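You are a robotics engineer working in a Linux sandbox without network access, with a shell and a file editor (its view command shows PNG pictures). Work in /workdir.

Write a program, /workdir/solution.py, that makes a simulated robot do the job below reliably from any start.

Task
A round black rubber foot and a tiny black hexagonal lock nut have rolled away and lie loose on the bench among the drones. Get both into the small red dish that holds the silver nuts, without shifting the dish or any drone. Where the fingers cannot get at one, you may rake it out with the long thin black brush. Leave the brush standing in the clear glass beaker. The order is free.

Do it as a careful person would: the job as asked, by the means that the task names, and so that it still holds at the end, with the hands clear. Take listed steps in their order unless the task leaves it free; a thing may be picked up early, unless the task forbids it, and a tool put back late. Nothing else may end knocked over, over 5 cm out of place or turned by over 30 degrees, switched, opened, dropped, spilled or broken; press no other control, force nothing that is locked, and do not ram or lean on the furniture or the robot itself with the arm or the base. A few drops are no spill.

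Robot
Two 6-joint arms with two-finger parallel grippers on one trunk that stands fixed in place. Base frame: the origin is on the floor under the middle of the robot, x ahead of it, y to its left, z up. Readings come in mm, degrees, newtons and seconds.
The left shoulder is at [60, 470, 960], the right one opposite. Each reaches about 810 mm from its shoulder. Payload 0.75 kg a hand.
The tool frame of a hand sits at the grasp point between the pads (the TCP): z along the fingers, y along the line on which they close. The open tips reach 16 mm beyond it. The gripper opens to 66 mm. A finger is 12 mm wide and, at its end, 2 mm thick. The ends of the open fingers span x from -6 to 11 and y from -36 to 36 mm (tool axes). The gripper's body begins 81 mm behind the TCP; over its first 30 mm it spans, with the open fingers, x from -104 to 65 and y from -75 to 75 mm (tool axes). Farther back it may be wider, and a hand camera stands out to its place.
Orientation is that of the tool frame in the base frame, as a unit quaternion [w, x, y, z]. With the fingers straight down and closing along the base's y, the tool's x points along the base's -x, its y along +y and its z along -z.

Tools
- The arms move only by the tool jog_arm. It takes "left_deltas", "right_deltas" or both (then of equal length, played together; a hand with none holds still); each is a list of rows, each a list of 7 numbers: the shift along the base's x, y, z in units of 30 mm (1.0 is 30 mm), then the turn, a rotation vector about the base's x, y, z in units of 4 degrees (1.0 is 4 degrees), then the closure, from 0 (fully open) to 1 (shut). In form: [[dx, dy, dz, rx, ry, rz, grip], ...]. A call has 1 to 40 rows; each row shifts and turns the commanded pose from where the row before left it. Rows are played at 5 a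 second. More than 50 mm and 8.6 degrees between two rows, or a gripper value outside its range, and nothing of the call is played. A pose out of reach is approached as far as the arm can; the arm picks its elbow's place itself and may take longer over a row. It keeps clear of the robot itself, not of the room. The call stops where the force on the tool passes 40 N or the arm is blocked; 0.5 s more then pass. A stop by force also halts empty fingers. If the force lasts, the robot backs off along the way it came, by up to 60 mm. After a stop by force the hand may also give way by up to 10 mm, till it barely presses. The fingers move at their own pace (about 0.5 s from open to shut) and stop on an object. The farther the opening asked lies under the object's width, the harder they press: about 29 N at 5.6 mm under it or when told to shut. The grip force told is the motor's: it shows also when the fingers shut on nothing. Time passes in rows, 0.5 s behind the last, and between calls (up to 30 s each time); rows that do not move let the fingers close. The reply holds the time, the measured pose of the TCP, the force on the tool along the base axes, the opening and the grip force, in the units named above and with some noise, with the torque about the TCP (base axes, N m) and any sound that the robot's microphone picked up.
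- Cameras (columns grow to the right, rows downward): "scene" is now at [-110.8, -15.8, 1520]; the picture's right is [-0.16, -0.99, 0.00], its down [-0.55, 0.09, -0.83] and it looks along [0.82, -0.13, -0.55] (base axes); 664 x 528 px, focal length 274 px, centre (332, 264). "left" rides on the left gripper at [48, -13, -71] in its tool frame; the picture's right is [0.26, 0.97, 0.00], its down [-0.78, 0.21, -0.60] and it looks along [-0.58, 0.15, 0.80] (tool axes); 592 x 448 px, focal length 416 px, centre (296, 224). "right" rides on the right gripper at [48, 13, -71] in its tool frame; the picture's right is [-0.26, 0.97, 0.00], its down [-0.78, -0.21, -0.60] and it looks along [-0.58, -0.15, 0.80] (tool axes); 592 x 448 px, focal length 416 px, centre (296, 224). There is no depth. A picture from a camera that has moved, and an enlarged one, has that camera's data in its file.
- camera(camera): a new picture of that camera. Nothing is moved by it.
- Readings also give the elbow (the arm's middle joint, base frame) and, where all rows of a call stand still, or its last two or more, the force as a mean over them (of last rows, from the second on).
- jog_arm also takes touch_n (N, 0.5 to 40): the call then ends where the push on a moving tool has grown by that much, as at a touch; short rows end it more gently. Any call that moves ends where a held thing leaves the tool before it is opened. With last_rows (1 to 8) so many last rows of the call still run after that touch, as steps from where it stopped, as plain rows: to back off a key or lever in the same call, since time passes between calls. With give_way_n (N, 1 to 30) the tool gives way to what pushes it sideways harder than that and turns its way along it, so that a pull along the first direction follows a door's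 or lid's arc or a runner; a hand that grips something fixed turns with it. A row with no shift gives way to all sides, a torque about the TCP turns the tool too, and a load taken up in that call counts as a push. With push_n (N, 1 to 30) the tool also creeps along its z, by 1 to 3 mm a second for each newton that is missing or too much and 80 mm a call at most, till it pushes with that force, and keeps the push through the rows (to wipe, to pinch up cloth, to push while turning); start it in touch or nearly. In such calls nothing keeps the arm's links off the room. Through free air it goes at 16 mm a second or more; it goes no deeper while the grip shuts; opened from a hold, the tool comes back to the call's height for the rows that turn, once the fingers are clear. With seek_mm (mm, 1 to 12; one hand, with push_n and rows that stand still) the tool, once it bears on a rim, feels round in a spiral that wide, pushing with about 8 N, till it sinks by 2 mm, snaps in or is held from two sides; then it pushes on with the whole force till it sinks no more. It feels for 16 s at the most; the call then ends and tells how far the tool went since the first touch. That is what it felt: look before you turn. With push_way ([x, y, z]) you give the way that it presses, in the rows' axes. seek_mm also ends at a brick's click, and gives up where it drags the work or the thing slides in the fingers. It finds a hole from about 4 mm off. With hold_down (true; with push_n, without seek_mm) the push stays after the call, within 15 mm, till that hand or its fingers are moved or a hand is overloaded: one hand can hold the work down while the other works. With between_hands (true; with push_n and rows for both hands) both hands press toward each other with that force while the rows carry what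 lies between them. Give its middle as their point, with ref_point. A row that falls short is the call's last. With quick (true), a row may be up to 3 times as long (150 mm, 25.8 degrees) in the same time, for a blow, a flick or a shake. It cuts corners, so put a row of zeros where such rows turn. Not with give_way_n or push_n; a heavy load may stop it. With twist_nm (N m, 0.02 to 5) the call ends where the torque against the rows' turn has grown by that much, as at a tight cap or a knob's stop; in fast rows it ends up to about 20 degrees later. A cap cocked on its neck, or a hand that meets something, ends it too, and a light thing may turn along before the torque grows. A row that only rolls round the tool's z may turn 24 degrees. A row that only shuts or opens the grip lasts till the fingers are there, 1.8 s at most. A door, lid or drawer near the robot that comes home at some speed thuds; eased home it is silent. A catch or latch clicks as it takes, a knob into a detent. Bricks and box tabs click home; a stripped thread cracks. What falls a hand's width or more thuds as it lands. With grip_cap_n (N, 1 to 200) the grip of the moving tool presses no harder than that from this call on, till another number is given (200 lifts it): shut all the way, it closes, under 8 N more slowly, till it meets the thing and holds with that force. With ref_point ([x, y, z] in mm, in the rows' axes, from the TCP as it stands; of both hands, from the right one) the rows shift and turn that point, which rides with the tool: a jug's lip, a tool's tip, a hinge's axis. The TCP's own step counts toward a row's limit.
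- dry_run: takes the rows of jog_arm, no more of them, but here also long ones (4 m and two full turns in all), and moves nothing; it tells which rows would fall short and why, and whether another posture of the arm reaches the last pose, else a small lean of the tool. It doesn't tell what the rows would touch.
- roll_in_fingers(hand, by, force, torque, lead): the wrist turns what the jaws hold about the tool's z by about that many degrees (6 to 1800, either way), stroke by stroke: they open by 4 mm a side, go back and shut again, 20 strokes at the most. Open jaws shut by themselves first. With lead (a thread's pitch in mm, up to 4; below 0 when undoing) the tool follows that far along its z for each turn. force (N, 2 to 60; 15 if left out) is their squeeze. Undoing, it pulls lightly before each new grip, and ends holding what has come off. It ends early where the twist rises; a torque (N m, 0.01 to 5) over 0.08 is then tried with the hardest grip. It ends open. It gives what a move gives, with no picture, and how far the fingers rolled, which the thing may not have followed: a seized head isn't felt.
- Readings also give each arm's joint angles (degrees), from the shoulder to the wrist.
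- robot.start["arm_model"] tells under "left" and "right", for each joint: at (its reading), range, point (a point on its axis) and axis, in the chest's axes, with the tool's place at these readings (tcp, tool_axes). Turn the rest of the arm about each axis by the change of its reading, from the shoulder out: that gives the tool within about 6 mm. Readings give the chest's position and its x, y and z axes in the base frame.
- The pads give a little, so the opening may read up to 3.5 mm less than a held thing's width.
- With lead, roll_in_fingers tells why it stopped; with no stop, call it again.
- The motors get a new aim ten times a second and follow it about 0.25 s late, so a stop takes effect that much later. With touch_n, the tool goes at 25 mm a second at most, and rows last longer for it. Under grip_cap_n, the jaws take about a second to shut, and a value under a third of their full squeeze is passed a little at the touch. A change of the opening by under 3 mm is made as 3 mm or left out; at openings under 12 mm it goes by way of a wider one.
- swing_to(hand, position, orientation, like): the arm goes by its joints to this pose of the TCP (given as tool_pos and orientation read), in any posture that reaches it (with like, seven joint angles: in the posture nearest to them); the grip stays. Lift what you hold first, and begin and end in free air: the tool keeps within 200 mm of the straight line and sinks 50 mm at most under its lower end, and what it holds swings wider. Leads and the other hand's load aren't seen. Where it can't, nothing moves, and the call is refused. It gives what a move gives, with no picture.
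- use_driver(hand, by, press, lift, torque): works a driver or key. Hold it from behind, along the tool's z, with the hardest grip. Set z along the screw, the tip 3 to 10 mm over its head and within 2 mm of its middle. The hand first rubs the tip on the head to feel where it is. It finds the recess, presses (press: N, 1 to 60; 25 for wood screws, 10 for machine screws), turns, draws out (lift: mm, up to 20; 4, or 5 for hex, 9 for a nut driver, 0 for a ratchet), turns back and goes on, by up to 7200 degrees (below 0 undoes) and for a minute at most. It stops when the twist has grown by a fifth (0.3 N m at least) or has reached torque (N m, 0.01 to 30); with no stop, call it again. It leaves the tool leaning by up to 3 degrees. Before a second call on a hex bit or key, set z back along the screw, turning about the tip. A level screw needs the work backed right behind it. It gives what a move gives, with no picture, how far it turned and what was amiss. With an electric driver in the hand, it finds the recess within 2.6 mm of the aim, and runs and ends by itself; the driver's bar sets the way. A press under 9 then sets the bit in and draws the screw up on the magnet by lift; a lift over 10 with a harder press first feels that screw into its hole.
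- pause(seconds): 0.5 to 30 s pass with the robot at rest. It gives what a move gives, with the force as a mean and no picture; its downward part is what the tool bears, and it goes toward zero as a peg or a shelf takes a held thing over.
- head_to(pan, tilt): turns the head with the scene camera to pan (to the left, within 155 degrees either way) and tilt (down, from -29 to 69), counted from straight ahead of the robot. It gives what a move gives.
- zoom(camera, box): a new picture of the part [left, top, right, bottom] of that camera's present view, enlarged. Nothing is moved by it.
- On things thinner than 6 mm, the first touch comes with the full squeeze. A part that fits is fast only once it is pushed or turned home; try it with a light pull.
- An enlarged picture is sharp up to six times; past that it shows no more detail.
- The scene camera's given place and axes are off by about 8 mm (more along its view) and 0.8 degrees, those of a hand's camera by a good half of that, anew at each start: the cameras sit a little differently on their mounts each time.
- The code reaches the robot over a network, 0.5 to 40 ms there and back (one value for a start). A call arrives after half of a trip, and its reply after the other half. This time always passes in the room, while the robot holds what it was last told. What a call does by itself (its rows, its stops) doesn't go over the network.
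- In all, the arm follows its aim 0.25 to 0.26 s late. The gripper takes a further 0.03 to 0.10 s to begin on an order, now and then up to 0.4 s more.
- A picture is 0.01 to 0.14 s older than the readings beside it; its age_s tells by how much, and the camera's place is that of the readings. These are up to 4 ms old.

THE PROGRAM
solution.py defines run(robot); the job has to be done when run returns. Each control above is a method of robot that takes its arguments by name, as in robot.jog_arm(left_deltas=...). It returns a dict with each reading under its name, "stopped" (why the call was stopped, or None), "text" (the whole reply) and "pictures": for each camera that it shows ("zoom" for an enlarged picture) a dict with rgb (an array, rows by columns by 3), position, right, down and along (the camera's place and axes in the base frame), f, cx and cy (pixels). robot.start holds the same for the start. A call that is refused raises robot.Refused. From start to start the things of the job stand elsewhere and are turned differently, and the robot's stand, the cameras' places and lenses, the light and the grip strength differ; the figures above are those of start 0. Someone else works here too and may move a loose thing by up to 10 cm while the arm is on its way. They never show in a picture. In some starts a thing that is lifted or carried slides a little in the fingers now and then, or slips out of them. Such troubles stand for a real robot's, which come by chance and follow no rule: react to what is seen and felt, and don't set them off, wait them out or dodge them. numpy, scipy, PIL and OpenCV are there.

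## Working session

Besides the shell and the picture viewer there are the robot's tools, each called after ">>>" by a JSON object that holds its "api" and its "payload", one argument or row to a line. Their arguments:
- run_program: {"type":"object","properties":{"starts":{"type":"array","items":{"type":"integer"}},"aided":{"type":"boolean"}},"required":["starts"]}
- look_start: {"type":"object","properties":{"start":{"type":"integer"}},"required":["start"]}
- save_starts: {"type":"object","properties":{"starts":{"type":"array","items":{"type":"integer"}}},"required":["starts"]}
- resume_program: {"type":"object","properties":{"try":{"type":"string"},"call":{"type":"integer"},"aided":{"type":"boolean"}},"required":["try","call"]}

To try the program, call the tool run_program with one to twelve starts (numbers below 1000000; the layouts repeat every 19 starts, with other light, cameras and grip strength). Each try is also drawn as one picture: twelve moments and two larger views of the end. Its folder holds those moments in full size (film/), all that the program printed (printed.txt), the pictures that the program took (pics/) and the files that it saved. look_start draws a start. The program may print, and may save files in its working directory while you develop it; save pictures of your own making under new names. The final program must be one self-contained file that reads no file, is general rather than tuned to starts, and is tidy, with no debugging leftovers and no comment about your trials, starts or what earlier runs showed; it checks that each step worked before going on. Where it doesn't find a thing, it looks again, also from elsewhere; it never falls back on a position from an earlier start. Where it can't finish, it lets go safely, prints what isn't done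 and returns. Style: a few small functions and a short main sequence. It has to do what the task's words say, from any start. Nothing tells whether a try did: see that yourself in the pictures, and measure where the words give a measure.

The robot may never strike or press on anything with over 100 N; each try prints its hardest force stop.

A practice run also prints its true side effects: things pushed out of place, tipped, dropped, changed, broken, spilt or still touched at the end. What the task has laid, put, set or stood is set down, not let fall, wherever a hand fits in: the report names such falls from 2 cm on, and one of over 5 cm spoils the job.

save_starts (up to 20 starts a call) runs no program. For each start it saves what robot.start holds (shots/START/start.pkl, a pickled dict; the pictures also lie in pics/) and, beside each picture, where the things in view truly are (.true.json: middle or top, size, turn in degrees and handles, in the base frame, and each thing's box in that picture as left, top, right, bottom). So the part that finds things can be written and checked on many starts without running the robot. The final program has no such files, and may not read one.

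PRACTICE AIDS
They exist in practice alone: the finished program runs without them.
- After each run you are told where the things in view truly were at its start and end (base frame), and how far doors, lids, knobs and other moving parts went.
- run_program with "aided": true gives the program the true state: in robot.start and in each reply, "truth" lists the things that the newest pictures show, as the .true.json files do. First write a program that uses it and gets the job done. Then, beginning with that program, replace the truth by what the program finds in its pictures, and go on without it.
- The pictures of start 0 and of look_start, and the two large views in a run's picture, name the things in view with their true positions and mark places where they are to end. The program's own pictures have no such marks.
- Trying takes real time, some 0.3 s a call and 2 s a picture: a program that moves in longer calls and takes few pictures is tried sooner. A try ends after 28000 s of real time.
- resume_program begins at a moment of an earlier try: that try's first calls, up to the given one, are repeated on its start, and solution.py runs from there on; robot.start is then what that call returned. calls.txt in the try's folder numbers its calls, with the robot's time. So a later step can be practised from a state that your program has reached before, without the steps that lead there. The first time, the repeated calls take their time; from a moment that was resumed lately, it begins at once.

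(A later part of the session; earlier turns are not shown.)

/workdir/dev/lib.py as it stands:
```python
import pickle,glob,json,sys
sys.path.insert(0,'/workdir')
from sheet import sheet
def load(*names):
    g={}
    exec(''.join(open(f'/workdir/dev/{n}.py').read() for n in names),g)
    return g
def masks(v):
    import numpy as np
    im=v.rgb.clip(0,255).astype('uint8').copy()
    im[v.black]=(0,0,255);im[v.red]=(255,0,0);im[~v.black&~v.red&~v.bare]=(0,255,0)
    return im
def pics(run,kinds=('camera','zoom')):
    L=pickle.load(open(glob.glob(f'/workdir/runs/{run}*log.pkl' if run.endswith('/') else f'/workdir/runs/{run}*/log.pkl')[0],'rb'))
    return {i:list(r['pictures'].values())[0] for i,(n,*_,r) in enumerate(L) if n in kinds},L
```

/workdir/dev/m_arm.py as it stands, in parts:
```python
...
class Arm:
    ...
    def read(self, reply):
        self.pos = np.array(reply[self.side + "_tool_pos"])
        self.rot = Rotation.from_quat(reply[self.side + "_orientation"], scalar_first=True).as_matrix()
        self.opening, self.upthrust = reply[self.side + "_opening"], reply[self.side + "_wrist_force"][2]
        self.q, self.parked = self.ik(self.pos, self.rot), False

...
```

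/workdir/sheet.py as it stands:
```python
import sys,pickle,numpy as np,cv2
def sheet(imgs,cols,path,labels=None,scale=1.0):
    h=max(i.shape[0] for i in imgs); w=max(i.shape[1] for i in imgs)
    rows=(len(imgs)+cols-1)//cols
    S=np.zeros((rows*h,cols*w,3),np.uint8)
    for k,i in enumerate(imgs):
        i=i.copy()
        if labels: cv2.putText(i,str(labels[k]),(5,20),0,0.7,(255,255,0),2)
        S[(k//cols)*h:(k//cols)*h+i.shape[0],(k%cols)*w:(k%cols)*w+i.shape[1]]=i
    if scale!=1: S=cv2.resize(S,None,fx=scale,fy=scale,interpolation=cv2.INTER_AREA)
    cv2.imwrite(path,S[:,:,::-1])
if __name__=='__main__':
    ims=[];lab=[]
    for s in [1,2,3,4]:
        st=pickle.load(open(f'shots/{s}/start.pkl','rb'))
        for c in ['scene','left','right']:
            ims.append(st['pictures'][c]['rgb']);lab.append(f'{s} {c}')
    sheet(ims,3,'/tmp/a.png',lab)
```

```bash
cd /workdir; cat dev/m_arm.py; cat dev/build.sh; cat dev/brief.sh
```

```text
# ---------------------------------------------------------------- moving


class Arm:
    """One arm, steered joint by joint so that sag and friction can be allowed for."""

    def __init__(self, robot, side):
        self.robot, self.side = robot, side
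        model = robot.start["arm_model"][side]
        shoulder, elbow, wrist = np.array(model["point"])[[1, 3, 5]]
        self.shoulder = shoulder + robot.start["chest position"]
        links = np.diff([shoulder, elbow, wrist, model["tcp"]], axis=0)
        self.upper, self.fore, self.hand = np.linalg.norm(links, axis=1)
        self.crook = model["at"][3] - np.degrees(np.arccos(links[0] @ links[1] / self.upper / self.fore))
        self.sag, self.way, self.grip = SAG, np.zeros(6), 0.0
        self.read(robot.start)
        self.aim = self.pos, self.rot

    def fk(self, q):
        fore = turn("ZY", [q[0], q[1] + q[2]])
        rot = fore @ turn("ZYZ", q[3:])
        elbow = self.shoulder + self.upper * turn("ZY", [q[0], q[1] + self.crook])[:, 2]
        return elbow + self.fore * fore[:, 2] + self.hand * rot[:, 2], rot

    def ik(self, pos, rot):
        x, y, z = pos - self.hand * rot[:, 2] - self.shoulder
        cos = (x * x + y * y + z * z - self.upper ** 2 - self.fore ** 2) / (2 * self.upper * self.fore)
        bend = np.arccos(np.clip(cos, -1, 1))
        rise = np.arctan2(self.fore * np.sin(bend), self.upper + self.fore * np.cos(bend))
        q = np.degrees([np.arctan2(y, x), np.arctan2(np.hypot(x, y), z) - rise, bend]) + [0, -self.crook, self.crook]
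        wrist = Rotation.from_matrix(turn("ZY", [q[0], q[1] + q[2]]).T @ rot)
        return np.r_[q, wrist.as_euler("ZYZ", degrees=True)]

    def margin(self, pos, rot):
        """Degrees left to the nearest joint limit at this pose."""
        q = self.ik(pos, rot)
        return min((q - JOINT_LOW).min(), (JOINT_HIGH - q).min())

    def strain(self, pos, rot):
        """A cost for stretching the arm, whose friction then reads as a force near the one that stops it."""
        return max(0, 58 - self.ik(pos, rot)[2]) / 2

    def within_reach(self, pos, rot):
        """pos, drawn in toward the shoulder as far as the arm needs."""
        for part in np.linspace(0, 0.5, 51):
            nearer = pos + (self.shoulder - pos) * [part, part, 0]
            if self.ik(nearer, rot)[2] >= JOINT_LOW[2]:
                break
        return nearer

    def read(self, reply):
        self.pos = np.array(reply[self.side + "_tool_pos"])
        self.rot = Rotation.from_quat(reply[self.side + "_orientation"], scalar_first=True).as_matrix()
        self.opening, self.upthrust = reply[self.side + "_opening"], reply[self.side + "_wrist_force"][2]
        self.q, self.parked = self.ik(self.pos, self.rot), False

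    def play(self, rows, **options):
        for first in range(0, len(rows), 40):
            reply = self.robot.jog_arm(**{self.side + "_deltas": rows[first:first + 40]}, **options)
            self.read(reply)
            if reply["stopped"]:
                self.aim = self.pos, self.rot
                raise Trouble(reply["stopped"])

    def follow(self, path, free=True):
        """Play a list of joint postures, each aimed ahead by what the joints will trail."""
        before, rows = self.q, []
        for q in path:
            self.way = np.where(abs(q - before) > 0.06, np.sign(q - before), self.way)
            pos, rot = self.fk(q + self.sag + FRICTION * self.way)
            spin = Rotation.from_matrix(rot @ self.aim[1].T).as_rotvec(degrees=True)
            step = np.r_[(pos - self.aim[0]) / 30, spin / 4]
            parts = int(max(np.linalg.norm(step[:3]) / 1.6, np.linalg.norm(step[3:]) / 2.1)) + 1
            rows += [[*(step / parts).tolist(), self.grip]] * parts
            self.aim, before = (pos, rot), q
        self.play(rows + [[0] * 6 + [self.grip]])
        if free:
            self.sag = self.sag + 0.4 * np.clip(path[-1] - self.q, -1, 1)

    def travel(self, pos, rot):
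        """Go through free air, all joints in step."""
        goal = self.ik(pos, rot)
        count = int(max(abs(goal - self.q).max() / 6, np.linalg.norm(pos - self.pos) / 30)) + 2
        self.follow(np.linspace(self.q, goal, count + 1)[1:])

    def line(self, pos, rot, step=15, free=True):
        """Go in a straight line; free is false where the tool may touch something."""
        if self.ik(pos, rot)[2] < 20:
            raise Trouble(f"the {self.side} arm cannot reach there")
        spin = Rotation.from_matrix(rot @ self.rot.T).as_rotvec()
        count = int(max(np.linalg.norm(pos - self.pos) / step, np.degrees(np.linalg.norm(spin)) / 5)) + 1
        path = [self.ik(self.pos + (pos - self.pos) * part, Rotation.from_rotvec(spin * part).as_matrix() @ self.rot)
                for part in np.arange(1, count + 1) / count]
        self.follow(path, free)

    def nudge(self, up):
        self.aim = self.aim[0] + up * UP, self.aim[1]
        self.play([[0, 0, float(up) / 30, 0, 0, 0, self.grip], [0] * 6 + [self.grip]])

    def lower_to(self, pos, rot):
        """Settle over pos and come straight down, so that the joints' friction holds no surprise at the end."""
        for _ in range(4):
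            self.line(pos + 12 * UP, rot, 10)
            if np.linalg.norm((pos - self.pos)[:2]) < 1.5:
                break
        self.line(pos + 5 * UP, rot, 3, free=False)
        for _ in range(2):
            if self.pos[2] > pos[2] + 0.5:
                self.nudge(max(pos[2] - self.pos[2], -6))

    def touch_down(self):
        """Sink in short steps till something holds the tool up, then ease off."""
        for height in self.pos[2] - np.arange(2, 37, 2):
            self.nudge(-2)
            if self.pos[2] > height + (2.5 if self.upthrust > 8 else 6):     # friction alone can stall it briefly
                return self.nudge(self.pos[2] - height)
        raise Trouble("nothing was felt below the tool")

    def open_to(self, width, **options):
        self.grip = 1 - float(width) / FULL_OPEN
        self.play([[0] * 6 + [self.grip]] * 2, **options)

    def park(self):
        """Lift the hand out of the head camera's view; the closing swing sets the motors' aim to a known pose."""
        pos, rot = self.shoulder + [200, -0.08 * self.shoulder[1], 270], tool_rot(0, 15)
        self.travel(pos, rot)
        quat = Rotation.from_matrix(rot).as_quat(scalar_first=True)
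        self.read(self.robot.swing_to(hand=self.side, position=pos.tolist(), orientation=quat.tolist()))
        self.aim, self.sag, self.parked = (pos, rot), SAG, True


class Hand(Arm):
    """An arm with its camera and what it holds."""

    def __init__(self, robot, side):
        super().__init__(robot, side)
        told = (robot.start["pictures"][side]["position"] - self.pos) @ self.rot
        self.mounts = told + np.array([grid([0, 0], 18, 18, z, 0.5) for z in range(-15, 16, 3)]) @ turn("y", 30)
        self.evidence = np.zeros(self.mounts.shape[:3])
        self.load = None

    def look(self):
        """A picture, its camera moved to where the fingertips in all pictures so far show that it truly sits."""
        view = View(self.robot.camera(camera=self.side)["pictures"][self.side])
        if self.load is None:
            tips = finger_edges(self.opening) @ self.rot.T
            self.evidence += [edge_scores(view, tips, view.eye - layer @ self.rot.T) for layer in self.mounts]
        view.eye = self.pos + self.rot @ self.mounts.reshape(-1, 3)[self.evidence.argmax()]
        return view

    def look_past_fingers(self):
        """A picture with the open fingers left out."""
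        view, corners = self.look(), finger_edges(self.opening)[1].reshape(2, -1, 3)[:, [0, 14, 27]]
        (left, right), (width, height) = view.project(self.pos + corners @ self.rot.T), view.size
        free = np.vstack([[0, 0], [0, left[0, 1] + 30], left, [left[2, 0], height],
                          [right[2, 0] + 60, height], right[::-1], [width, right[0, 1] - 10], [width, 0]])
        return view.keep(view.filled(free))

    def look_down_at(self, place):
        rot = tool_rot(bearing(place - self.shoulder), 0)
        self.travel(self.within_reach(place + rot @ [75, 0, -260], rot), rot)
        return self.look_past_fingers()

    def tip_height(self):
        return self.pos[2] + (finger_points(self.opening) @ self.rot[2]).min()

    def holds(self, thing):
        return 0.55 * thing.width < self.opening < 1.15 * thing.width + 3

    def grasp(self, thing):
        if thing is not BRUSH:
            self.open_to(0, grip_cap_n=6)                   # gently at first, so that it settles between the pads
        self.open_to(0, grip_cap_n=thing.squeeze)
        if self.opening > thing.width + 2:                  # a light squeeze stalls where the tips rub the bench
            self.open_to(0, grip_cap_n=200)
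        if not self.holds(thing):
            raise Trouble(f"the fingers missed the {thing.name}")

    def check_hold(self):
        if not self.holds(self.load.thing):
            raise Trouble(f"the {self.load.thing.name} slipped")

    def let_go(self, wider):
        self.load = None
        self.open_to(min(self.opening + wider, FULL_OPEN))

    def put_back(self):
        """Set what is held down where it was taken."""
        thing, pos, rot, _ = self.load
        self.line(np.r_[self.pos[:2], max(self.pos[2], pos[2] + thing.lift)], self.rot)
        self.travel(pos + thing.lift * UP, rot)
        self.line(pos + 10 * UP, rot)
        self.touch_down()

    def withdraw(self):
        """Put back whatever is still held and park with open fingers. Tells whether the hand got there."""
        for _ in range(TRIES):
            try:
                if self.load and self.holds(self.load.thing):
                    self.put_back()
                if self.grip == 1:
                    self.let_go(12)
                if not self.parked:
                    above = np.r_[self.pos[:2] - 30 * self.rot[:2, 2], max(self.pos[2], RIM + 70)]
                    self.line(self.within_reach(above, self.rot), self.rot, 25)
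                    self.grip = 0.0
                    self.park()
                return True
            except (Trouble, self.robot.Refused) as trouble:
                print("Trouble:", trouble)
        self.let_go(12)
        return False
cd /workdir; cat dev/m_head.py dev/m_see.py dev/m_arm.py dev/m_job.py ${1:+dev/$1.py} dev/spy.py > solution.py; python -m py_compile solution.py
# usage: brief.sh N pattern  (last N runs)
cd /workdir
for d in $(ls -d runs/* | tail -$1); do echo "== $d"; grep -E "${2:-Trouble|lifted|] left|released|done|Error|spy}" $d/dev.txt | cut -c1-${3:-170}; done
```

```bash
cd /workdir; cat dev/m_see.py
```

```text
# ---------------------------------------------------------------- seeing


def disc(radius):
    return cv2.getStructuringElement(cv2.MORPH_ELLIPSE, (2 * int(radius) + 1,) * 2)


def outlines(mask):
    """The outline of each patch of a mask, also of those that lie in another's hole."""
    found, tree = cv2.findContours(np.uint8(mask), cv2.RETR_CCOMP, cv2.CHAIN_APPROX_NONE)
    return [points[:, 0] for i, points in enumerate(found) if tree[0, i, 3] < 0 and len(points) > 12]


def distance_to(mask):
    return cv2.distanceTransform(np.uint8(~mask), cv2.DIST_L2, 3)


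class View:
    """A picture with its camera, sorted into bare bench, black things and red things."""

    def __init__(self, picture):
        self.eye = np.array(picture["position"], float)
        self.axes = np.array([picture["right"], picture["down"], picture["along"]])
        self.f, self.middle = picture["f"], np.array([picture["cx"], picture["cy"]]) - 0.5
        self.rgb = cv2.GaussianBlur(picture["rgb"].astype(np.float32), (0, 0), 0.9) + 2
        self.size = np.array(self.rgb.shape[1::-1])
        self.shown = np.ones(self.rgb.shape[:2], bool)
        r, g, b = self.rgb.transpose(2, 0, 1)
        beige = (g > 70) & (g > 0.8 * r) & (b > 0.55 * r) & (b < 0.98 * r)
        r, g, b = (self.rgb / (np.median(self.rgb[beige], axis=0) if beige.any() else 150)).transpose(2, 0, 1)
        coarse = cv2.resize(g, None, fx=0.125, fy=0.125, interpolation=cv2.INTER_AREA)
        light = cv2.blur(cv2.morphologyEx(coarse, cv2.MORPH_CLOSE, disc(14)), (5, 5))
        shade = g / np.maximum(cv2.resize(light, tuple(self.size)), 0.55)
        tone = shade * (1 - 1.6 * np.clip(b / r - 1.05, 0, 0.22))
        coloured = (r > 1.25 * g + 0.03) | (g > 1.25 * r + 0.03)
        self.ridge = cv2.morphologyEx(shade, cv2.MORPH_BLACKHAT, disc(3))       # thin dark lines
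        self.red = r > 1.55 * g + 0.04
        self.black = (tone < 0.36) & ~coloured
        self.bare = (tone >= 0.36) & ~coloured & ((b < 1.25 * r + 0.02) | (self.rgb[..., 0] > 235))

    def keep(self, shown):
        """Leave out all but this part of the picture."""
        self.shown, self.black, self.red = shown, self.black & shown, self.red & shown
        return self

    def project(self, points):
        local = (points - self.eye) @ self.axes.T
        return local[..., :2] / np.maximum(local[..., 2:], 1) * self.f + self.middle

    def hull(self, points):
        """The outline in the picture of a body with these points."""
        return cv2.convexHull(self.project(points).astype(np.float32))[:, 0]

    def filled(self, outline):
        return cv2.fillPoly(np.zeros(self.shown.shape, np.uint8), [np.rint(outline).astype(np.int32)], 1) > 0

    def away_from(self, outline):
        """For each pixel, the millimetres by which it lies outside the outline of a thing on the bench."""
        return distance_to(self.filled(outline)) / self.scale(self.on_level(outline.mean(axis=0), BENCH + 10))

    def rays(self, pixels):
        rays = (pixels - self.middle) / self.f @ self.axes[:2] + self.axes[2]
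        return rays / np.linalg.norm(rays, axis=-1, keepdims=True)

    def on_level(self, pixels, z):
        """Where the rays through these pixels meet the height z."""
        rays = self.rays(pixels)
        return self.eye + rays * (z - self.eye[2]) / np.minimum(rays[..., 2:], -0.01)

    def slid(self, point, z):
        """The point, moved along its ray to the height z."""
        return self.on_level(self.project(point), z)

    def scale(self, point):
        """Pixels to the millimetre around a point."""
        offset = point - self.eye
        return self.f * np.sqrt(np.linalg.norm(offset) / (offset @ self.axes[2]) ** 3)

    def sample(self, image, points):
        """What an image of this view holds where these points appear; zero outside it."""
        u, v = np.moveaxis(np.rint(self.project(points)).astype(int), -1, 0)
        inside = (u >= 0) & (v >= 0) & (u < self.size[0]) & (v < self.size[1])
        return image[v * inside, u * inside] * inside


def head_view(robot):
    """The head camera's picture, and the bench top in it enlarged in three parts that are set side by side."""
    whole = View(robot.camera(camera="scene")["pictures"]["scene"])
    top, (width, height) = whole.project(np.array([730, 0, RIM]))[1], whole.size * 5 / 16
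    parts = [robot.zoom(camera="scene", box=[left, top, left + width, top + height])["pictures"]["zoom"]
             for left in whole.size[0] / 2 + width * np.array([-1.5, -0.5, 0.5])]
    view = View(dict(parts[0], rgb=np.hstack([part["rgb"] for part in parts])))
    labels = cv2.connectedComponents(np.uint8(view.bare), connectivity=4)[1]
    bench = labels == np.bincount(labels[labels > 0], minlength=2)[1:].argmax() + 1
    return whole, view.keep(np.maximum.accumulate(bench[::-1])[::-1])


def close_up(robot, camera, view, point, half):
    """An enlargement of the camera's view that reaches half millimetres to either side of the point."""
    size = view.size * min(2 * half * view.scale(point) / view.size[0], 1)
    corner = np.clip(view.project(point) - size / 2, 0, view.size - size)
    near = View(robot.zoom(camera=camera, box=np.r_[corner, corner + size].round(2).tolist())["pictures"]["zoom"])
    near.eye = view.eye
    return near


def patches(view, mask, z):
    """Hull, place (at the height z) and area in mm2 of each patch that lies wholly in the picture."""
    for outline in outlines(mask):
        hull = cv2.convexHull(outline)[:, 0]
        moments = cv2.moments(hull)
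        if moments["m00"] > 20 and (hull > 0).all() and (hull < view.size - 1).all():
            place = view.on_level(np.array([moments["m10"], moments["m01"]]) / moments["m00"], z)
            yield hull, place, moments["m00"] / view.scale(place) ** 2


def edge_scores(view, pairs, places, penalty=1):
    """For each place of a grid, the share of the pairs of points that straddle a dark thing's edge when set there."""
    inner, outer = view.sample(np.log(view.rgb.max(axis=2)), places[:, :, None, None] + pairs).transpose(2, 0, 1, 3)
    return cv2.GaussianBlur(np.clip(2 * (outer - inner), -penalty, 1).mean(axis=2), (0, 0), 1.0)


def lump_hull(view, thing, base):
    return view.hull(np.vstack([circle(radius) + base + z * UP for radius, z in thing.rings]))


def wire_at(view, hull):
    """How clearly a thin dark line leads to this patch, as one does to a drone's aerial."""
    away = view.away_from(hull)
    return view.ridge[(away > 2.5) & (away < 6)].max(initial=0)


def match_lump(view, thing, base, within, penalty=1):
    """Where on the level of base the nut's or the foot's outline fits best, and how well; bright edges cost penalty."""
    hull = lump_hull(view, thing, base)
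    hull = np.vstack([hull, hull[:1]])
    way = np.r_[0, np.cumsum(np.linalg.norm(np.diff(hull, axis=0), axis=1))]
    outline = np.transpose([np.interp(np.arange(60) * way[-1] / 60, way, column) for column in hull.T])
    out = (np.roll(outline, -1, axis=0) - np.roll(outline, 1, axis=0))[:, ::-1] * [1, -1]
    middle = base + thing.height / 2 * UP
    out *= view.scale(middle) * (0.3 + thing.width / 35) / np.linalg.norm(out, axis=1, keepdims=True)
    pairs = view.eye + view.rays(np.array([outline - out, outline + out])) * np.linalg.norm(middle - view.eye) - middle
    places = grid(base, within, within, base[2], 0.5)
    scores = np.max([edge_scores(view, pairs * size + middle - base, places, penalty)
                     for size in (0.92, 1, 1.08)], axis=0)
    return places.reshape(-1, 3)[scores.argmax()], scores.max()


def beside_dish(view):
    """What stands on the bench, less the dish and the dark seam round it, which would join it to its neighbours."""
    for outline in sorted(outlines(view.red), key=cv2.contourArea)[-1:]:
        if cv2.contourArea(outline) > 2000 * view.scale(view.on_level(outline.mean(axis=0), BENCH + 15)) ** 2:
            return ~view.bare & (view.away_from(cv2.convexHull(outline)[:, 0]) > 3)
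    return ~view.bare


def find_lumps(view, thing, among):
    """The black patches of the thing's size and outline that no wire leads to, the likeliest first."""
    found = []
    for hull, place, area in patches(view, beside_dish(view) & among, BENCH + 0.45 * thing.height):
        misfit = abs(np.log(area / thing.area))
        short, long = sorted(cv2.minAreaRect(hull)[1])
        if misfit < 0.6 and long < 1.6 * short:
            black, wire = view.black[view.filled(hull)].mean(), wire_at(view, hull)
            if black > thing.black and wire < 0.4:
                base, score = match_lump(view, thing, np.r_[place[:2], BENCH], 6)
                if score > thing.likeness:
                    found.append((misfit - black + 4 * wire - score, Sight(base, None, view, hull)))
    return [sight for _, sight in sorted(found, key=lambda pair: pair[0])]


def as_brush(points, slack):
    """If these points of a 0.5 mm grid form a head and a handle: where the two meet, and the handle's heading."""
    handle = points
    for _ in range(3):
        if len(handle) < 1000:
            return None
        middle, axis = handle.mean(axis=0), np.linalg.eigh(np.cov(handle.T))[1][:, 2]
        along = (points - middle) @ axis
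        slices = ((along - along.min()) / 2).astype(int)
        widths = np.bincount(slices) / 8
        wide = widths > np.median(widths) + 7
        handle = points[~wide[slices] & (widths[slices] > 0.7 * np.median(widths))]
    if 4 < np.median(widths) < 14.5 and 0.02 < wide.mean() < 0.33:
        start = min(along[wide[slices]], key=abs)
        if abs(along - start).max() > HANDLE - slack:
            return np.r_[(middle + start * axis)[:2], BENCH], bearing(-start * axis)
    return None


def find_brushes(view, slack, among):
    """The long black patches that have the shape of the lying brush."""
    for outline in outlines(view.black & among):
        rim = view.on_level(outline, BENCH + 6)[:, :2]
        low, high = rim.min(axis=0), rim.max(axis=0)
        if 90 < np.linalg.norm(high - low) < 260:
            places = grid((low + high) / 2, *(high - low) / 2, BENCH + 6, 0.5)
            if found := as_brush(places[view.sample(view.filled(outline), places)], slack):
                yield Sight(*found, view, outline)


def find(view, thing, slack=12, among=True):
    """All that looks like the thing among these pixels and within reach; the brush may seem short by slack."""
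    sights = find_brushes(view, slack, among) if thing is BRUSH else find_lumps(view, thing, among)
    return [sight for sight in sights if 200 < sight.place[0] < 700 and abs(sight.place[1]) < 440]


def fit_dish(view, middle, yaw):
    """Fit the dish to the red outline. Where something hides a part, the outline runs inside and counts for little."""
    shell, scale = np.vstack([dish_ring(14.7, 8), dish_ring(15.4, 17), dish_ring(13.5, 22.2)]), view.scale(middle)
    solid = cv2.morphologyEx(np.uint8(view.red), cv2.MORPH_OPEN, disc(2 * scale))
    outline = np.vstack([np.zeros((0, 2), int)] + outlines(solid))
    near = np.linalg.norm(view.on_level(outline, middle[2] + 15) - middle, axis=1) < 110
    outline = outline[near & ((outline > 1) & (outline < view.size - 2)).all(axis=1)][::3]

    def pose(change):
        return middle + change[:3], turn("zxy", change[3:] + [yaw, 0, 0])

    def gaps(change, give_outside, give_inside):
        pos, rot = pose(change)
        sides = ConvexHull(view.project(shell @ rot.T + pos)).equations
        outside = (outline @ sides[:, :2].T + sides[:, 2]).max(axis=1) / scale
        give = np.where(outside > 0, give_outside, give_inside)
        return np.r_[give * np.arctan(outside / give), change / [100, 100, 8, 20, 1, 1]]

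    change = np.zeros(6)
    for give in (20, 2), (4, 0.7), (0.5, 0.5):
        fit = least_squares(gaps, change, args=give, max_nfev=30)
        change = fit.x
    return Dish(*pose(change), (abs(fit.fun[:-6]) < 0.5).sum() * 3 / scale, fit.cost)


def find_dish(view):
    """The fitted dish, if the largest red patch has its size."""
    for outline in sorted(outlines(view.red), key=cv2.contourArea)[-1:]:
        (x, y), sides, yaw = cv2.minAreaRect(view.on_level(outline, BENCH + 15)[:, :2].astype(np.float32))
        if 85 < min(sides) and max(sides) < 140:
            fits = [fit_dish(view, np.array([x, y, BENCH]), yaw + extra) for extra in (0, 90)]
            return min(fits, key=lambda dish: dish.misfit)
    return None


def dish_contents(view, dish):
    """The things that show in the dish, each with its spot in the dish's frame."""
    scale, mouth = view.scale(dish.middle), view.filled(view.hull(dish_ring(10, 22) @ dish.rot.T + dish.middle))
    glow = view.rgb[..., 0] * mouth / np.percentile(view.rgb[mouth, 0], 70)
    dark, dim = mouth & (glow < 0.25), glow < 0.65 * cv2.morphologyEx(glow, cv2.MORPH_CLOSE, disc(7 * scale))
    rest, spots, contents = mouth & (dark | dim | ~view.red), grid([0, 0], 41, 36, 0).reshape(-1, 3), []
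    for thing, mask, needed in (FOOT, rest, 0.8), (NUT, dark, 0.14), (SPARE, rest, 0.6):
        body = np.vstack([circle(radius * part, 12) + (z + 2) * UP for radius, z in thing.rings for part in (0.5, 1)])
        points = (spots[:, None] + body) @ dish.rot.T + dish.middle
        while (cover := view.sample(mask & rest, points).mean(axis=1)).max() > needed:
            contents.append((thing, spots[cover.argmax()]))
            rest = rest & (view.away_from(view.hull(points[cover.argmax()])) > thing.width / 10)
    return contents


def clutter(view, place, outline):
    """Points that may belong to something other than the dish or, given its outline, the thing at this place."""
    others, points = view.shown & ~view.bare, []
    if outline is not None:
        others &= view.away_from(outline) > 3
    if dish := find_dish(view):
        wall = dish_wall() @ dish.rot.T
        others &= view.away_from(view.hull(wall + dish.middle)) > 8
        points += [] if outline is None else [wall + view.slid(dish.middle, BENCH)]
    for up in range(8, 90, 8):
        if up <= 16:                                        # higher than that, a thing needs something under it
            places = grid(place, 180, 180, BENCH, 3).reshape(-1, 3)
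        places = places[view.sample(others, places + up * UP)]
        points.append(places + up * UP)
    return np.vstack(points)


def find_beaker(view, middle, half_x, half_y):
    """The middle of the beaker's rim, which shows as a thin dark ring, or None."""
    places, score = grid(middle, half_x, half_y, RIM), 0
    lines = view.sample(np.clip(view.ridge / 0.1, 0, 1), places).astype(np.float32)
    for radius in BEAKER_RADIUS + np.array([-1, 1, 3]):
        off = abs(np.linalg.norm(grid([0, 0], 46, 46, 0), axis=2) - radius)
        on, beside = off < 1, (off > 4) & (off < 8)
        ring = on / on.sum() - 1.5 * beside / beside.sum()
        score = np.maximum(score, cv2.filter2D(lines, -1, ring, borderType=cv2.BORDER_CONSTANT))
    return places.reshape(-1, 3)[score.argmax()] if score.max() > 0.29 else None


def clear_sight(view, point):
    """The least shift of the point toward the camera, on its level, after which nothing black lies behind it."""
    scale = view.scale(point)
    room = distance_to(cv2.morphologyEx(np.uint8(view.black), cv2.MORPH_OPEN, disc(2 * scale)) > 0) / scale
    shifts = np.arange(0, 101, 10)[:, None] * turn("z", bearing(view.eye - point))[:, 0]
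    return shifts[np.minimum(view.sample(room, point + shifts), 25).argmax()]


def brush_end(view, before, expected):
    """The point nearest to the expected one on the ray through the hanging brush's lower end, or None."""
    pixels = np.dstack(np.meshgrid(*map(np.arange, view.size)))
    new = view.black & (view.rgb[..., 1] < 0.6 * before.sample(before.rgb[..., 1], view.on_level(pixels, RIM)))
    rays = view.rays(pixels[cv2.morphologyEx(np.uint8(new), cv2.MORPH_OPEN, disc(2 * view.scale(expected))) > 0])
    points = view.eye + rays * (rays @ (expected - view.eye))[:, None]
    points = points[np.linalg.norm(points - expected, axis=1) < 50]
    return points[np.argsort(points[:, 2])[:40]].mean(axis=0) if len(points) > 100 else None


def brush_stands(view, beaker):
    """Whether a black rod runs from the beaker's floor to its rim; the scale on the glass may hide a part of it."""
    floor = np.vstack([circle(radius) for radius in range(4, 29, 4)]) + [*beaker[:2], BENCH + 6]
    rods = np.linspace(floor[:, None], beaker + circle(BEAKER_RADIUS - 4, 72), 20)
    return view.sample(view.black, rods).mean(axis=0).max() > 0.55
```

```bash
cd /workdir; cat runs/040_start93/dev.txt | cut -c1-200 | head -80; cat dev/spy.py; cat dev/t60.py; cat dev/calls.py
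```

```text
[10 9] contents s(-29,-17) s(-2,-19) s(-23,15) s(20,-13) s(24,14) s(0,17)
[10 9] bench scene beaker [417. 327. 995.] dish (([467. ,  24.8]), 315) sights [[[377.0, -266.0]], [[341.0, -51.0]], [[356.0, 155.0]]] placed []
[10 9] plan lock nut 14.9 right tilt 5 swing -80 elbow 108
[13 15] mount [ 49.3  13.5 -66.9]
[13 15] locate lock nut [-20.9  -1.    0. ] ('true', [360.0, -263.0, 904.0], 0, ([-3.5, -3.7, -4. ]))
[13 15] track [-0.1 -0.1  0. ] 75
[15 18] mount [ 49.3  13.5 -66.9]
[15 18] track [1.7 2.2 0. ] 74
[25 30] touch 900.6 [-0.9, -0.8, 10.0] 
[26 30] mount [ 49.3  13.5 -66.9]
[26 30] track [1.3 1.4 0. ] 77
[33 37] mount [ 49.3  13.5 -66.9]
[33 37] track [0.2 0.4 0. ] 76
[33 37] centred 900.6 [-0.4 -0.6  0.9]
[36 46] lifted lock nut 9.9 base [ 4.3  0.  16.1] shift [-18.    3.1   0.6]
[36 46] spot [11.  3.  0.] -9.4 right tilt 25 swing 0 elbow 50
Trouble: stopped in row 4 (right hand): the held thing left the tool; the commanded pose is now the measured one
[37 49] letting go lock nut 0.0 ('err', ([ -7.5, 300.4]), 'z', 897.0, 'tilt', 98, 'dish', [447.0, 22.0])
[46 56] contents s(20,-13) s(-23,15) s(-3,-19) s(-29,-17) s(0,17) s(24,14)
[46 56] bench scene beaker [417. 327. 995.] dish (([466.7,  24.8]), 315) sights [[[355.0, -265.0]], [[341.0, -51.0]], [[356.0, 155.0]]] placed []
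[46 56] plan lock nut 6.8 right tilt 10 swing -70 elbow 114
[49 62] mount [ 49.3  13.5 -66.9]
[49 62] locate lock nut [-20.7  -0.7   0. ] ('true', [335.0, -260.0, 904.0], 98, ([-0.7, -5.9, -4. ]))
[49 62] track [-0.1 -0.1  0. ] 79
[51 65] mount [ 49.3  13.5 -66.9]
[51 65] track [1.9 0.9 0. ] 74
[61 77] touch 900.4 [0.2, 1.6, 11.3] 
[62 77] mount [ 49.3  13.5 -66.9]
[62 77] track [1.5 2.  0. ] 64
[68 83] mount [ 49.3  13.5 -66.9]
[68 83] track [-0.3 -0.3  0. ] 66
[68 83] centred 900.4 [ 0.8 -0.7  0.6]
[72 93] lifted lock nut 10.8 base [ 4.   0.  16.8] shift [-18.    2.    0.4]
[72 93] spot [12.  2.  0.] -9.8 right tilt 25 swing -10 elbow 49
Trouble: the lock nut slipped
[73 99] letting go lock nut 3.6 ('err', ([30. , 50.5]), 'z', 981.0, 'tilt', 111, 'dish', [447.0, 22.0])
[82 107] contents s(0,17) s(-2,-19) s(-29,-17) s(20,-13) s(24,14) s(-23,15)
[82 107] bench scene beaker [417. 327. 995.] dish (([467. ,  24.7]), 318) sights [[], [[341.0, -51.0]], [[356.0, 155.0]]] placed []
[84 111] mount [ 50.4  14.  -69.7]
[85 111] contents s(-2,-20) s(-28,-17) s(21,-13) s(24,13) s(-22,15) s(0,16)
[85 111] bench right beaker [417. 327. 995.] dish (([467. ,  24.7]), 318) sights [[], [[341.0, -51.0], [324.0, -58.0]], [[356.0, 155.0]]] placed []
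[87 114] mount [ 50.4  14.  -69.7]
[88 114] contents s(21,-13) s(-2,-20) s(-22,14) s(0,16) s(24,13) s(-29,-18)
[88 114] bench right beaker [417. 327. 995.] dish (([467. ,  24.7]), 318) sights [[], [[341.0, -51.0], [324.0, -58.0], [325.0, -58.0]], [[356.0, 155.0]]] placed []
[90 117] mount [ 50.4  14.  -69.7]
[91 117] contents s(24,13) s(-2,-20) s(-28,-18) s(21,-13) s(-22,14) s(0,16)
[91 117] bench right beaker [417. 327. 995.] dish (([467. ,  24.7]), 318) sights [[], [[341.0, -51.0], [324.0, -58.0], [325.0, -58.0]], [[356.0, 155.0]]] placed []
[93 120] mount [ 50.4  14.  -69.7]
[93 120] bench right beaker [417. 327. 995.] dish (([467. ,  24.7]), 318) sights [[], [[341.0, -51.0], [324.0, -58.0], [325.0, -58.0]], [[356.0, 155.0]]] placed []
[95 123] mount [ 50.4  14.  -69.7]
[95 123] bench right beaker [417. 327. 995.] dish (([467. ,  24.7]), 318) sights [[], [[341.0, -51.0], [324.0, -58.0], [325.0, -58.0]], [[356.0, 155.0]]] placed []
[97 126] mount [ 50.4  13.5 -69.7]
[97 126] bench right beaker [417. 327. 995.] dish (([467. ,  24.7]), 318) sights [[], [[341.0, -51.0], [324.0, -58.0], [325.0, -58.0], [324.0, -57.0]], [[356.0, 155.0]]] placed []
[99 128] mount [ 50.4  13.5 -69.7]
[99 128] bench right beaker [417. 327. 995.] dish (([467. ,  24.7]), 318) sights [[], [[341.0, -51.0], [324.0, -58.0], [325.0, -58.0], [324.0, -57.0], [324.0, -58.0]], [[356.0, 155.0], [292.0, -53.0]]
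[101 131] mount [ 50.4  13.5 -69.7]
[101 131] bench right beaker [417. 327. 995.] dish (([467. ,  24.7]), 318) sights [[], [[341.0, -51.0], [324.0, -58.0], [325.0, -58.0], [324.0, -57.0], [324.0, -58.0]], [[356.0, 155.0], [292.0, -53.0]
[103 134] mount [ 50.4  13.5 -69.7]
[103 134] bench right beaker [417. 327. 995.] dish (([467. ,  24.7]), 318) sights [[], [[341.0, -51.0], [324.0, -58.0], [325.0, -58.0], [324.0, -57.0], [324.0, -58.0]], [[356.0, 155.0], [292.0, -53.0]
[107 142] mount [ 50.1 -13.5 -83. ]
[108 142] contents s(23,13) s(-23,15) s(-3,-19) s(-29,-17) s(20,-13) s(0,16)
[108 142] bench left beaker [417. 327. 995.] dish (([467. ,  24.7]), 318) sights [[], [[341.0, -51.0], [324.0, -58.0], [325.0, -58.0], [324.0, -57.0], [324.0, -58.0]], [[356.0, 155.0], [292.0, -53.0],
[110 145] mount [ 50.1 -14.  -83. ]
[111 145] contents s(-3,-18) s(20,-12) s(23,14) s(-1,17) s(-23,16) s(-29,-16)
[111 145] bench left beaker [417. 327. 995.] dish (([467. ,  24.7]), 318) sights [[], [[341.0, -51.0], [324.0, -58.0], [325.0, -58.0], [324.0, -57.0], [324.0, -58.0]], [[356.0, 155.0], [292.0, -53.0],
[113 148] mount [ 50.1 -14.  -83. ]
[113 148] bench left beaker [417. 327. 995.] dish (([467. ,  24.7]), 318) sights [[], [[341.0, -51.0], [324.0, -58.0], [325.0, -58.0], [324.0, -57.0], [324.0, -58.0]], [[356.0, 155.0], [292.0, -53.0],
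[115 151] mount [ 50.1 -14.  -83. ]
[115 151] bench left beaker [417. 327. 995.] dish (([467. ,  24.7]), 318) sights [[], [[341.0, -51.0], [324.0, -58.0], [325.0, -58.0], [324.0, -57.0], [324.0, -58.0]], [[356.0, 155.0], [292.0, -53.0],
[117 154] mount [ 50.1 -14.  -83. ]
[117 154] bench left beaker [417. 327. 995.] dish (([467. ,  24.7]), 318) sights [[], [[341.0, -51.0], [324.0, -58.0], [325.0, -58.0], [324.0, -57.0], [324.0, -58.0]], [[356.0, 155.0], [292.0, -53.0],
[119 156] mount [ 50.1 -14.  -83. ]
[119 156] bench left beaker [417. 327. 995.] dish (([467. ,  24.7]), 318) sights [[], [[341.0, -51.0], [324.0, -58.0], [325.0, -58.0], [324.0, -57.0], [324.0, -58.0]], [[356.0, 155.0], [292.0, -53.0],
[121 159] mount [ 50.1 -14.  -83. ]
[122 159] contents s(-2,-19) s(-29,-17) s(21,-13) s(24,13) s(-22,15) s(0,17)
[122 159] bench left beaker [417. 327. 995.] dish (([467. ,  24.7]), 318) sights [[], [[341.0, -51.0], [324.0, -58.0], [325.0, -58.0], [324.0, -57.0], [324.0, -58.0]], [[356.0, 155.0], [292.0, -53.0],
[124 162] mount [ 50.1 -14.  -83. ]
[124 162] bench left beaker [417. 327. 995.] dish (([467. ,  24.7]), 318) sights [[], [[341.0, -51.0], [324.0, -58.0], [325.0, -58.0], [324.0, -57.0], [324.0, -58.0]], [[356.0, 155.0], [292.0, -53.0],
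[126 165] mount [ 50.1 -14.  -83. ]
[126 165] bench left beaker [417. 327. 995.] dish (([467. ,  24.7]), 318) sights [[], [[341.0, -51.0], [324.0, -58.0], [325.0, -58.0], [324.0, -57.0], [324.0, -58.0]], [[356.0, 155.0], [292.0, -53.0],

# ---------------- development only ----------------
import pickle as _pickle, time as _time, traceback as _tb
class Spy:
    def __init__(s, robot):
        s._r = robot; s.start = robot.start; s.Refused = robot.Refused; s.log = [('start', {}, robot.start)]; s.truth = {}; s._t(robot.start); s.last=robot.start
    def _t(s, r):
        for t in r.get('truth') or []:
            s.truth[t['name']] = t
    def __getattr__(s, name):
        f = getattr(s._r, name)
        def call(**kw):
            r = f(**kw); s._t(r); s.log.append((name, kw, r))
            if 'clock' in r: s.last=r
            return r
        return call
    def dump(s): _pickle.dump(s.log, open('log.pkl', 'wb'))
def dbg(*a): print('[%d %.0f]'%(len(_spy.log)-1,_spy.last['clock']),*[str(x).replace('array','').replace('np.float64','') for x in a])
def _truth(name, found):
    t=_spy.truth.get({'brush':'flux brush'}.get(name,name))
    return t and ('true',t['centre'],t['tilt'],(found-t['centre']))
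def _in_dish(name):
    t,d=_spy.truth.get(name),_spy.truth.get('nut dish')
    if t and d:
        p=(np.array(t['centre'])-d['centre'])@turn('z',d['yaw']); return 'err',min((p*s-_S['spot'] for s in (1,-1)),key=lambda e:np.linalg.norm(e[:2]))[:2],'z',t['foot_top_z'][0],'tilt',t['tilt'],'dish',d['centre'][:2]
def _end():
    t,b=_spy.truth.get('flux brush'),_spy.truth.get('lab beaker')
    return t and b and ('brush-beaker',np.array(t['centre'])-b['centre'],t['foot_top_z'],'tilt',t['tilt'],'beaker',b['centre'],b['tilt'])
_S={}
def _after(owner,name):
    def deco(note):
        f=owner[name] if isinstance(owner,dict) else getattr(owner,name)
        def g(*a,**k):
            r=f(*a,**k)
            try: note(r,*a,**k)
            except Exception: print('spy',_tb.format_exc())
            return r
        if isinstance(owner,dict): owner[name]=g
        else: setattr(owner,name,g)
    return deco
_G=globals()
def _hr(hand,rot,place): return hand.side,'tilt',round(tilt_of(rot)),'swing',round((heading_of(rot)-bearing(place-hand.shoulder)+180)%360-180),'elbow',round(hand.ik(place+10*UP,rot)[2])
@_after(Bench,'add')
def _(r,b,cam,*a): dbg('bench',cam,'beaker',b.beaker,'dish',b.dish and (b.dish.middle[:2],round(b.dish.seen)),'sights',[[s.place[:2].round().tolist() for s in v] for v in b.sights.values()],'placed',[t.name[0] for t in b.placed])
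@_after(_G,'dish_contents')
def _(r,*a): dbg('contents',*[t.name[0]+'(%d,%d)'%tuple(s[:2]) for t,s in r])
@_after(_G,'cheapest')
def _(r,plans,c): _S['cost']=round(min(p[0] for p in plans),1)
@_after(_G,'plan_lump')
def _(r,hands,b,t,s): dbg('plan',t.name,_S['cost'],*_hr(*r,s.place))
@_after(_G,'plan_brush')
def _(r,hands,b,s): dbg('plan brush',_S['cost'],*_hr(*r[:2],s.place),'inward',round(r[2]))
@_after(_G,'plan_spot')
def _(r,h,b,s): _S['spot']=r[0];dbg('spot',r[0],_S['cost'],*_hr(h,r[1],b.dish.middle))
@_after(_G,'match_lump')
def _(r,*a,**k): _S['score']=round(100*r[1])
@_after(_G,'track')
def _(r,v,t,p,rot): dbg('track',r[0]-p,_S['score'] if t is not BRUSH else round(heading_of(r[1])-heading_of(rot),1))
@_after(_G,'locate')
def _(r,v,t,p): dbg('locate',t.name,r-p,_truth(t.name,r))
@_after(Hand,'look')
def _(r,h):
    if h.load is None: dbg('mount',h.mounts.reshape(-1,3)[h.evidence.argmax()])
@_after(Arm,'touch_down')
def _(r,h): dbg('touch',round(h.tip_height(),1),_spy.last[h.side+'_wrist_force'],_end() if h.load and h.load.thing is BRUSH else '')
@_after(_G,'centre')
def _(r,h,t,p,rot): dbg('centred',round(r[2],1),(grasp_pose(t,r,rot)-h.pos)@turn('z',heading_of(rot)))
@_after(_G,'pick')
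def _(r,h,t,*a): dbg('lifted',t.name,h.opening,'base',h.load.base,'shift',r)
@_after(_G,'fit_dish')
def _(r,v,m,yaw):
    if _S.get('held'): dbg('dish',r.middle-m,'twist',Rotation.from_matrix(r.rot@turn('z',-yaw)).as_rotvec(degrees=True),'seen',round(r.seen),_truth('nut dish',r.middle))
_sd=sight_dish
def sight_dish(*a):
    _S['held']=1
    try: return _sd(*a)
    finally: _S['held']=0
_lg=Hand.let_go
def _let_go(h,w):
    t=h.load and h.load.thing
    if t: dbg('letting go',t.name,h.opening,_end() if t is BRUSH else 'spot' in _S and _in_dish(t.name));_S['thing']=t
    _lg(h,w)
Hand.let_go=_let_go
@_after(_G,'put_in_dish')
def _(r,*a): dbg('left',_S['thing'].name,_in_dish(_S['thing'].name))
@_after(_G,'brush_end')
def _(r,v,b,e): dbg('end',r,'expected',e,_end())
@_after(_G,'put_in_beaker')
def _(r,*a): dbg('released',_end())
_run = run
def run(robot):
    np.set_printoptions(suppress=True, precision=1, linewidth=200)
    global _spy
    _spy = spy = Spy(robot)
    import sys
    out=sys.stdout; sys.stdout=open('dev.txt','w')
    try: _run(spy)
    except Exception: print(_tb.format_exc())
    finally:
        spy.dump(); sys.stdout.close(); sys.stdout=out
import sys,re;sys.path.insert(0,'/workdir/dev')
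from lib import *
G=load('m_head','m_see','m_arm','m_job');globals().update(G)
np.set_printoptions(suppress=True,precision=1,linewidth=200)
L=pickle.load(open('/workdir/runs/040_start93/log.pkl','rb'));ims=[];ks=[]
for i in 68,72,73,74,75,76:
    p=L[i][2].get('pictures',{}).get('right')
    if p: ims.append((255*(p['rgb']/255.)**0.6).astype('uint8')[60:330,130:470]);ks.append(i)
ims.append(cv2.resize(L[256][2]['pictures']['zoom']['rgb'],(340,270)));ks.append(256)
ims.append(cv2.resize(L[263][2]['pictures']['zoom']['rgb'],(340,270)));ks.append(263)
sheet(ims,4,'/tmp/a.png',ks,1.3)
for i in range(76,130):
    for t in L[i][2].get('truth') or []:
        if t['name']=='lock nut': print(i,L[i][0],t['centre'])
for d in sorted(glob.glob('/workdir/runs/03[4-6]*')+glob.glob('/workdir/runs/04*')):
    txt=open(d+'/dev.txt').read();L=None
    for m in re.finditer(r'plan lock nut \S+ (\w+) tilt (\d+)(?:(?!Trouble).*\n)*?\[(\d+) \d+\] lifted lock nut.*\n(?:.*\n)*?\[(\d+) \d+\] letting go lock nut',txt):
        s,i,j=m.group(1),int(m.group(3)),int(m.group(4));L=L or pickle.load(open(d+'/log.pkl','rb'));o=[]
        for k in range(i,j+1):
            r=L[k][2]
            if L[k][0]!='jog_arm': continue
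            t=[t for t in r.get('truth') or [] if t['name']=='lock nut']
            rot=Rotation.from_quat(r[s+'_orientation'],scalar_first=True).as_matrix()
            o.append((r[s+'_opening'],r[s+'_finger_force'],((t[0]['centre']-np.array(r[s+'_tool_pos']))@rot)[2] if t else -1))
        print(d[-11:],m.group(2),' '.join('%.1f/%.0f/%.0f'%x for x in o[:2]+o[-1:]))
import sys;sys.path.insert(0,'/workdir/dev')
from lib import *
import numpy as np
np.set_printoptions(suppress=True,precision=1,linewidth=200)
P,L=pics(sys.argv[1]);side=sys.argv[2]
for i in range(int(sys.argv[3]),int(sys.argv[4])+1):
    n,kw,r=L[i]
    if r and 'clock' in r:
        d=np.array(kw.get(side+'_deltas',[[0]*7]))
        T={t['name']:(t['centre'],t['tilt']) for t in r.get('truth') or [] if t['name'] in sys.argv[5:]}
        print(i,n,len(d),d[:,:3].sum(0)*30,round(r['clock'],1),r[side+'_tool_pos'],'F',r[side+'_wrist_force'],'o',r[side+'_opening'],r[side+'_finger_force'],T,(r['stopped'] or '')[:90])
```

```bash
cd /workdir; cat > dev/t61.py <<'EOF'
import sys,re;sys.path.insert(0,'/workdir/dev')
from lib import *
np.set_printoptions(suppress=True,precision=1,linewidth=200)
for d in sorted(glob.glob('/workdir/runs/03[3-9]*')+glob.glob('/workdir/runs/04*')):
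    try: txt=open(d+'/dev.txt').read()
    except: continue
    L=None
    for m in re.finditer(r'plan lock nut \S+ (\w+) tilt (\d+)(?:(?!Trouble).*\n)*?\[(\d+) \d+\] centred.*\n(?:(?!.*plan ).*\n)*?\[(\d+) \d+\] letting go lock nut',txt):
        s,i,j=m.group(1),int(m.group(3)),int(m.group(4));L=L or pickle.load(open(d+'/log.pkl','rb'));o=[]
        for k in range(i+1,j+1):
            r=L[k][2]
            if L[k][0]!='jog_arm': continue
            c=L[k][1].get('grip_cap_n')
            o.append(('c%d:'%c if c else '')+'%.1f/%.0f'%(r[s+'_opening'],r[s+'_finger_force']))
        print(d[-11:],m.group(2),' '.join(o[:5]+['..']+o[-1:]))
EOF
python dev/t61.py
```

```text
Traceback (most recent call last):
  File "/workdir/dev/t61.py", line 3, in <module>
    np.set_printoptions(suppress=True,precision=1,linewidth=200)
    ^^
NameError: name 'np' is not defined
```

```bash
cd /workdir; sed -i '2a import numpy as np' dev/t61.py; python dev/t61.py
```

```text
033_start40 0 c6:22.6/4 c11:14.6/6 c200:9.9/26 9.9/26 8.7/26 .. 8.7/26
033_start42 0 c6:9.3/4 c11:8.7/20 8.7/19 8.7/20 8.7/20 .. 8.7/19
033_start50 10 c6:8.9/7 c11:8.4/15 8.4/15 8.4/15 8.4/15 .. 8.4/15
033_start51 0 c6:9.9/11 c11:9.9/12 8.5/21 8.5/20 8.5/20 .. 8.5/20
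033_start52 5 c6:8.7/15 c11:8.7/16 8.7/15 8.7/16 8.7/15 .. 8.7/15
033_start53 0 c6:9.8/14 c11:9.8/14 9.8/14 9.8/14 9.8/14 .. 9.8/14
033_start54 0 c6:9.5/14 c11:9.5/14 9.0/12 9.0/12 9.0/12 .. 9.0/12
033_start55 0 c6:9.9/11 c11:9.9/11 9.9/12 9.9/11 9.9/12 .. 9.9/12
033_start56 0 c6:10.0/12 c11:10.0/12 10.0/12 10.0/12 10.0/12 .. 10.0/13
033_start57 0 c6:18.0/4 c11:10.2/7 10.0/12 10.0/12 7.8/16 .. 7.8/17
034_start40 0 c6:18.0/4 c11:10.2/11 10.2/11 9.0/17 9.0/10 .. 9.0/10
034_start51 0 c6:9.2/7 c11:9.1/10 9.1/9 9.1/10 9.1/9 .. 9.1/9
034_start58 0 c6:10.7/4 c11:10.4/9 10.4/8 10.4/9 10.4/9 .. 10.4/9
034_start59 0 c6:10.5/7 c11:10.1/15 10.1/14 10.1/14 10.1/15 .. 10.1/14
034_start60 0 c6:10.3/6 c11:10.1/15 9.8/15 9.8/15 9.8/14 .. 9.8/15
034_start61 0 c6:9.9/9 c11:9.9/10 9.9/9 8.6/10 8.6/11 .. 8.6/11
034_start62 0 c6:14.7/4 c11:9.9/13 9.9/12 8.0/21 8.0/22 .. 8.0/21
034_start63 0 c6:9.9/7 c11:9.1/10 9.1/10 9.1/10 9.1/9 .. 9.1/10
034_start64 0 c6:8.8/17 c11:8.8/16 8.8/17 8.8/16 8.8/16 .. 8.8/17
034_start65 0 c6:8.7/18 c11:8.7/19 8.7/18 8.7/18 8.7/18 .. 8.7/18
034_start66 0 c6:10.2/9 c11:10.2/10 10.2/10 9.5/13 9.5/13 .. 9.5/14
034_start67 0 c6:9.9/14 c11:9.9/14 9.9/14 9.9/15 9.9/14 .. 9.9/14
035_start62 0 c6:10.4/6 c11:9.9/11 9.9/12 9.9/12 9.9/11 .. 9.9/11
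035_start68 0 c6:9.0/11 c11:9.0/11 9.0/11 9.0/11 9.0/11 .. 9.0/11
035_start69 0 c6:9.0/12 c11:9.0/12 9.0/12 9.0/12 9.0/12 .. 9.0/12
035_start70 0 c6:9.9/12 c11:9.9/12 9.9/12 9.9/12 9.9/12 .. 9.9/12
035_start71 0 c6:8.9/9 c11:8.9/11 8.9/11 8.9/11 8.9/11 .. 8.9/10
035_start72 0 c6:9.9/13 c11:9.9/14 9.9/14 9.9/14 9.9/14 .. 9.9/14
035_start73 0 c6:10.5/4 c11:9.9/17 9.9/16 0.0/14 .. 0.0/14
035_start73 5 c6:7.4/25 c11:7.4/25 7.4/25 7.4/25 7.4/25 .. 7.4/25
035_start74 0 c6:10.5/7 c11:10.4/9 10.4/9 10.4/9 10.4/9 .. 10.2/9
035_start75 10 c6:9.8/9 c11:9.8/10 9.8/10 9.8/10 9.8/10 .. 9.8/10
035_start76 0 c6:10.0/14 c11:10.0/14 10.0/14 10.0/14 10.0/14 .. 10.0/14
035_start77 0 c6:8.9/11 c11:8.9/10 8.9/11 8.9/11 8.9/10 .. 8.9/11
035_start78 5 c6:9.9/9 c11:9.9/12 9.9/12 7.8/8 7.3/17 .. 0.0/0
036_start70 0 c6:20.7/3 c11:10.2/10 9.9/10 7.5/19 7.5/19 .. 7.5/19
036_start73 0 c6:9.3/8 c11:9.0/9 9.0/10 9.0/10 9.0/9 .. 9.0/10
036_start79 10 c6:9.2/3 c11:8.8/9 8.8/9 8.8/9 8.8/8 .. 8.8/8
036_start80 0 c6:10.3/7 c11:10.3/10 10.3/10 10.3/10 10.3/9 .. 10.3/9
036_start81 5 c6:9.0/14 c11:9.0/14 9.0/14 8.7/14 9.0/14 .. 8.7/14
036_start82 0 c6:21.0/4 c11:10.2/14 10.0/12 10.0/13 10.0/13 .. 10.0/13
036_start83 0 c6:10.6/4 c11:10.1/10 10.1/10 10.1/10 10.1/10 .. 10.1/10
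036_start84 0 c6:8.8/7 c11:8.8/9 8.8/10 8.8/9 8.8/10 .. 8.8/9
036_start85 0 c6:10.2/12 c11:10.2/11 10.2/12 10.2/12 10.2/11 .. 10.2/12
036_start86 0 c6:10.0/15 c11:10.0/15 10.0/14 10.0/14 10.0/15 .. 10.0/15
036_start87 0 c6:9.3/5 c11:9.0/9 9.0/9 8.4/10 8.4/9 .. 8.4/9
036_start88 0 c6:8.9/12 c11:8.6/12 8.6/12 8.6/12 8.6/12 .. 8.6/12
040_start35 0 c6:9.7/15 c11:9.7/14 8.7/11 8.7/11 8.7/12 .. 8.7/12
040_start54 0 c6:8.6/20 c11:8.6/21 8.6/20 8.6/20 8.6/20 .. 8.6/20
040_start63 0 c6:22.3/4 c11:12.9/5 9.9/14 0.0/12 .. 0.0/12
040_start63 15 c6:8.5/15 c11:8.5/14 8.5/15 8.5/14 8.5/14 .. 8.5/14
040_start70 0 c6:9.5/13 c11:9.5/12 9.5/12 0.0/11 .. 0.0/11
040_start70 15 c6:9.2/10 c11:9.2/10 9.2/10 9.2/10 9.2/10 .. 9.2/9
040_start89 0 c6:10.2/12 c11:10.2/12 9.9/12 0.0/4 .. 0.0/4
040_start89 20 c6:8.6/22 c11:8.6/21 8.6/22 8.6/21 8.6/22 .. 8.6/21
040_start90 0 c6:9.2/6 c11:9.0/12 9.0/12 9.0/12 9.0/12 .. 9.0/12
040_start91 0 c6:9.6/13 c11:9.6/13 8.9/11 8.9/11 8.9/11 .. 8.9/11
040_start92 0 c6:8.8/11 c11:8.8/11 8.8/10 8.8/11 8.8/11 .. 8.8/11
040_start93 5 c6:21.1/4 c11:12.0/3 9.9/17 0.0/8 .. 0.0/8
040_start93 10 c6:19.4/5 c11:15.0/6 c200:11.0/32 10.8/33 3.6/34 .. 3.6/34
040_start94 0 c6:10.2/7 c11:10.1/10 9.9/9 9.9/9 9.9/10 .. 9.1/10
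```

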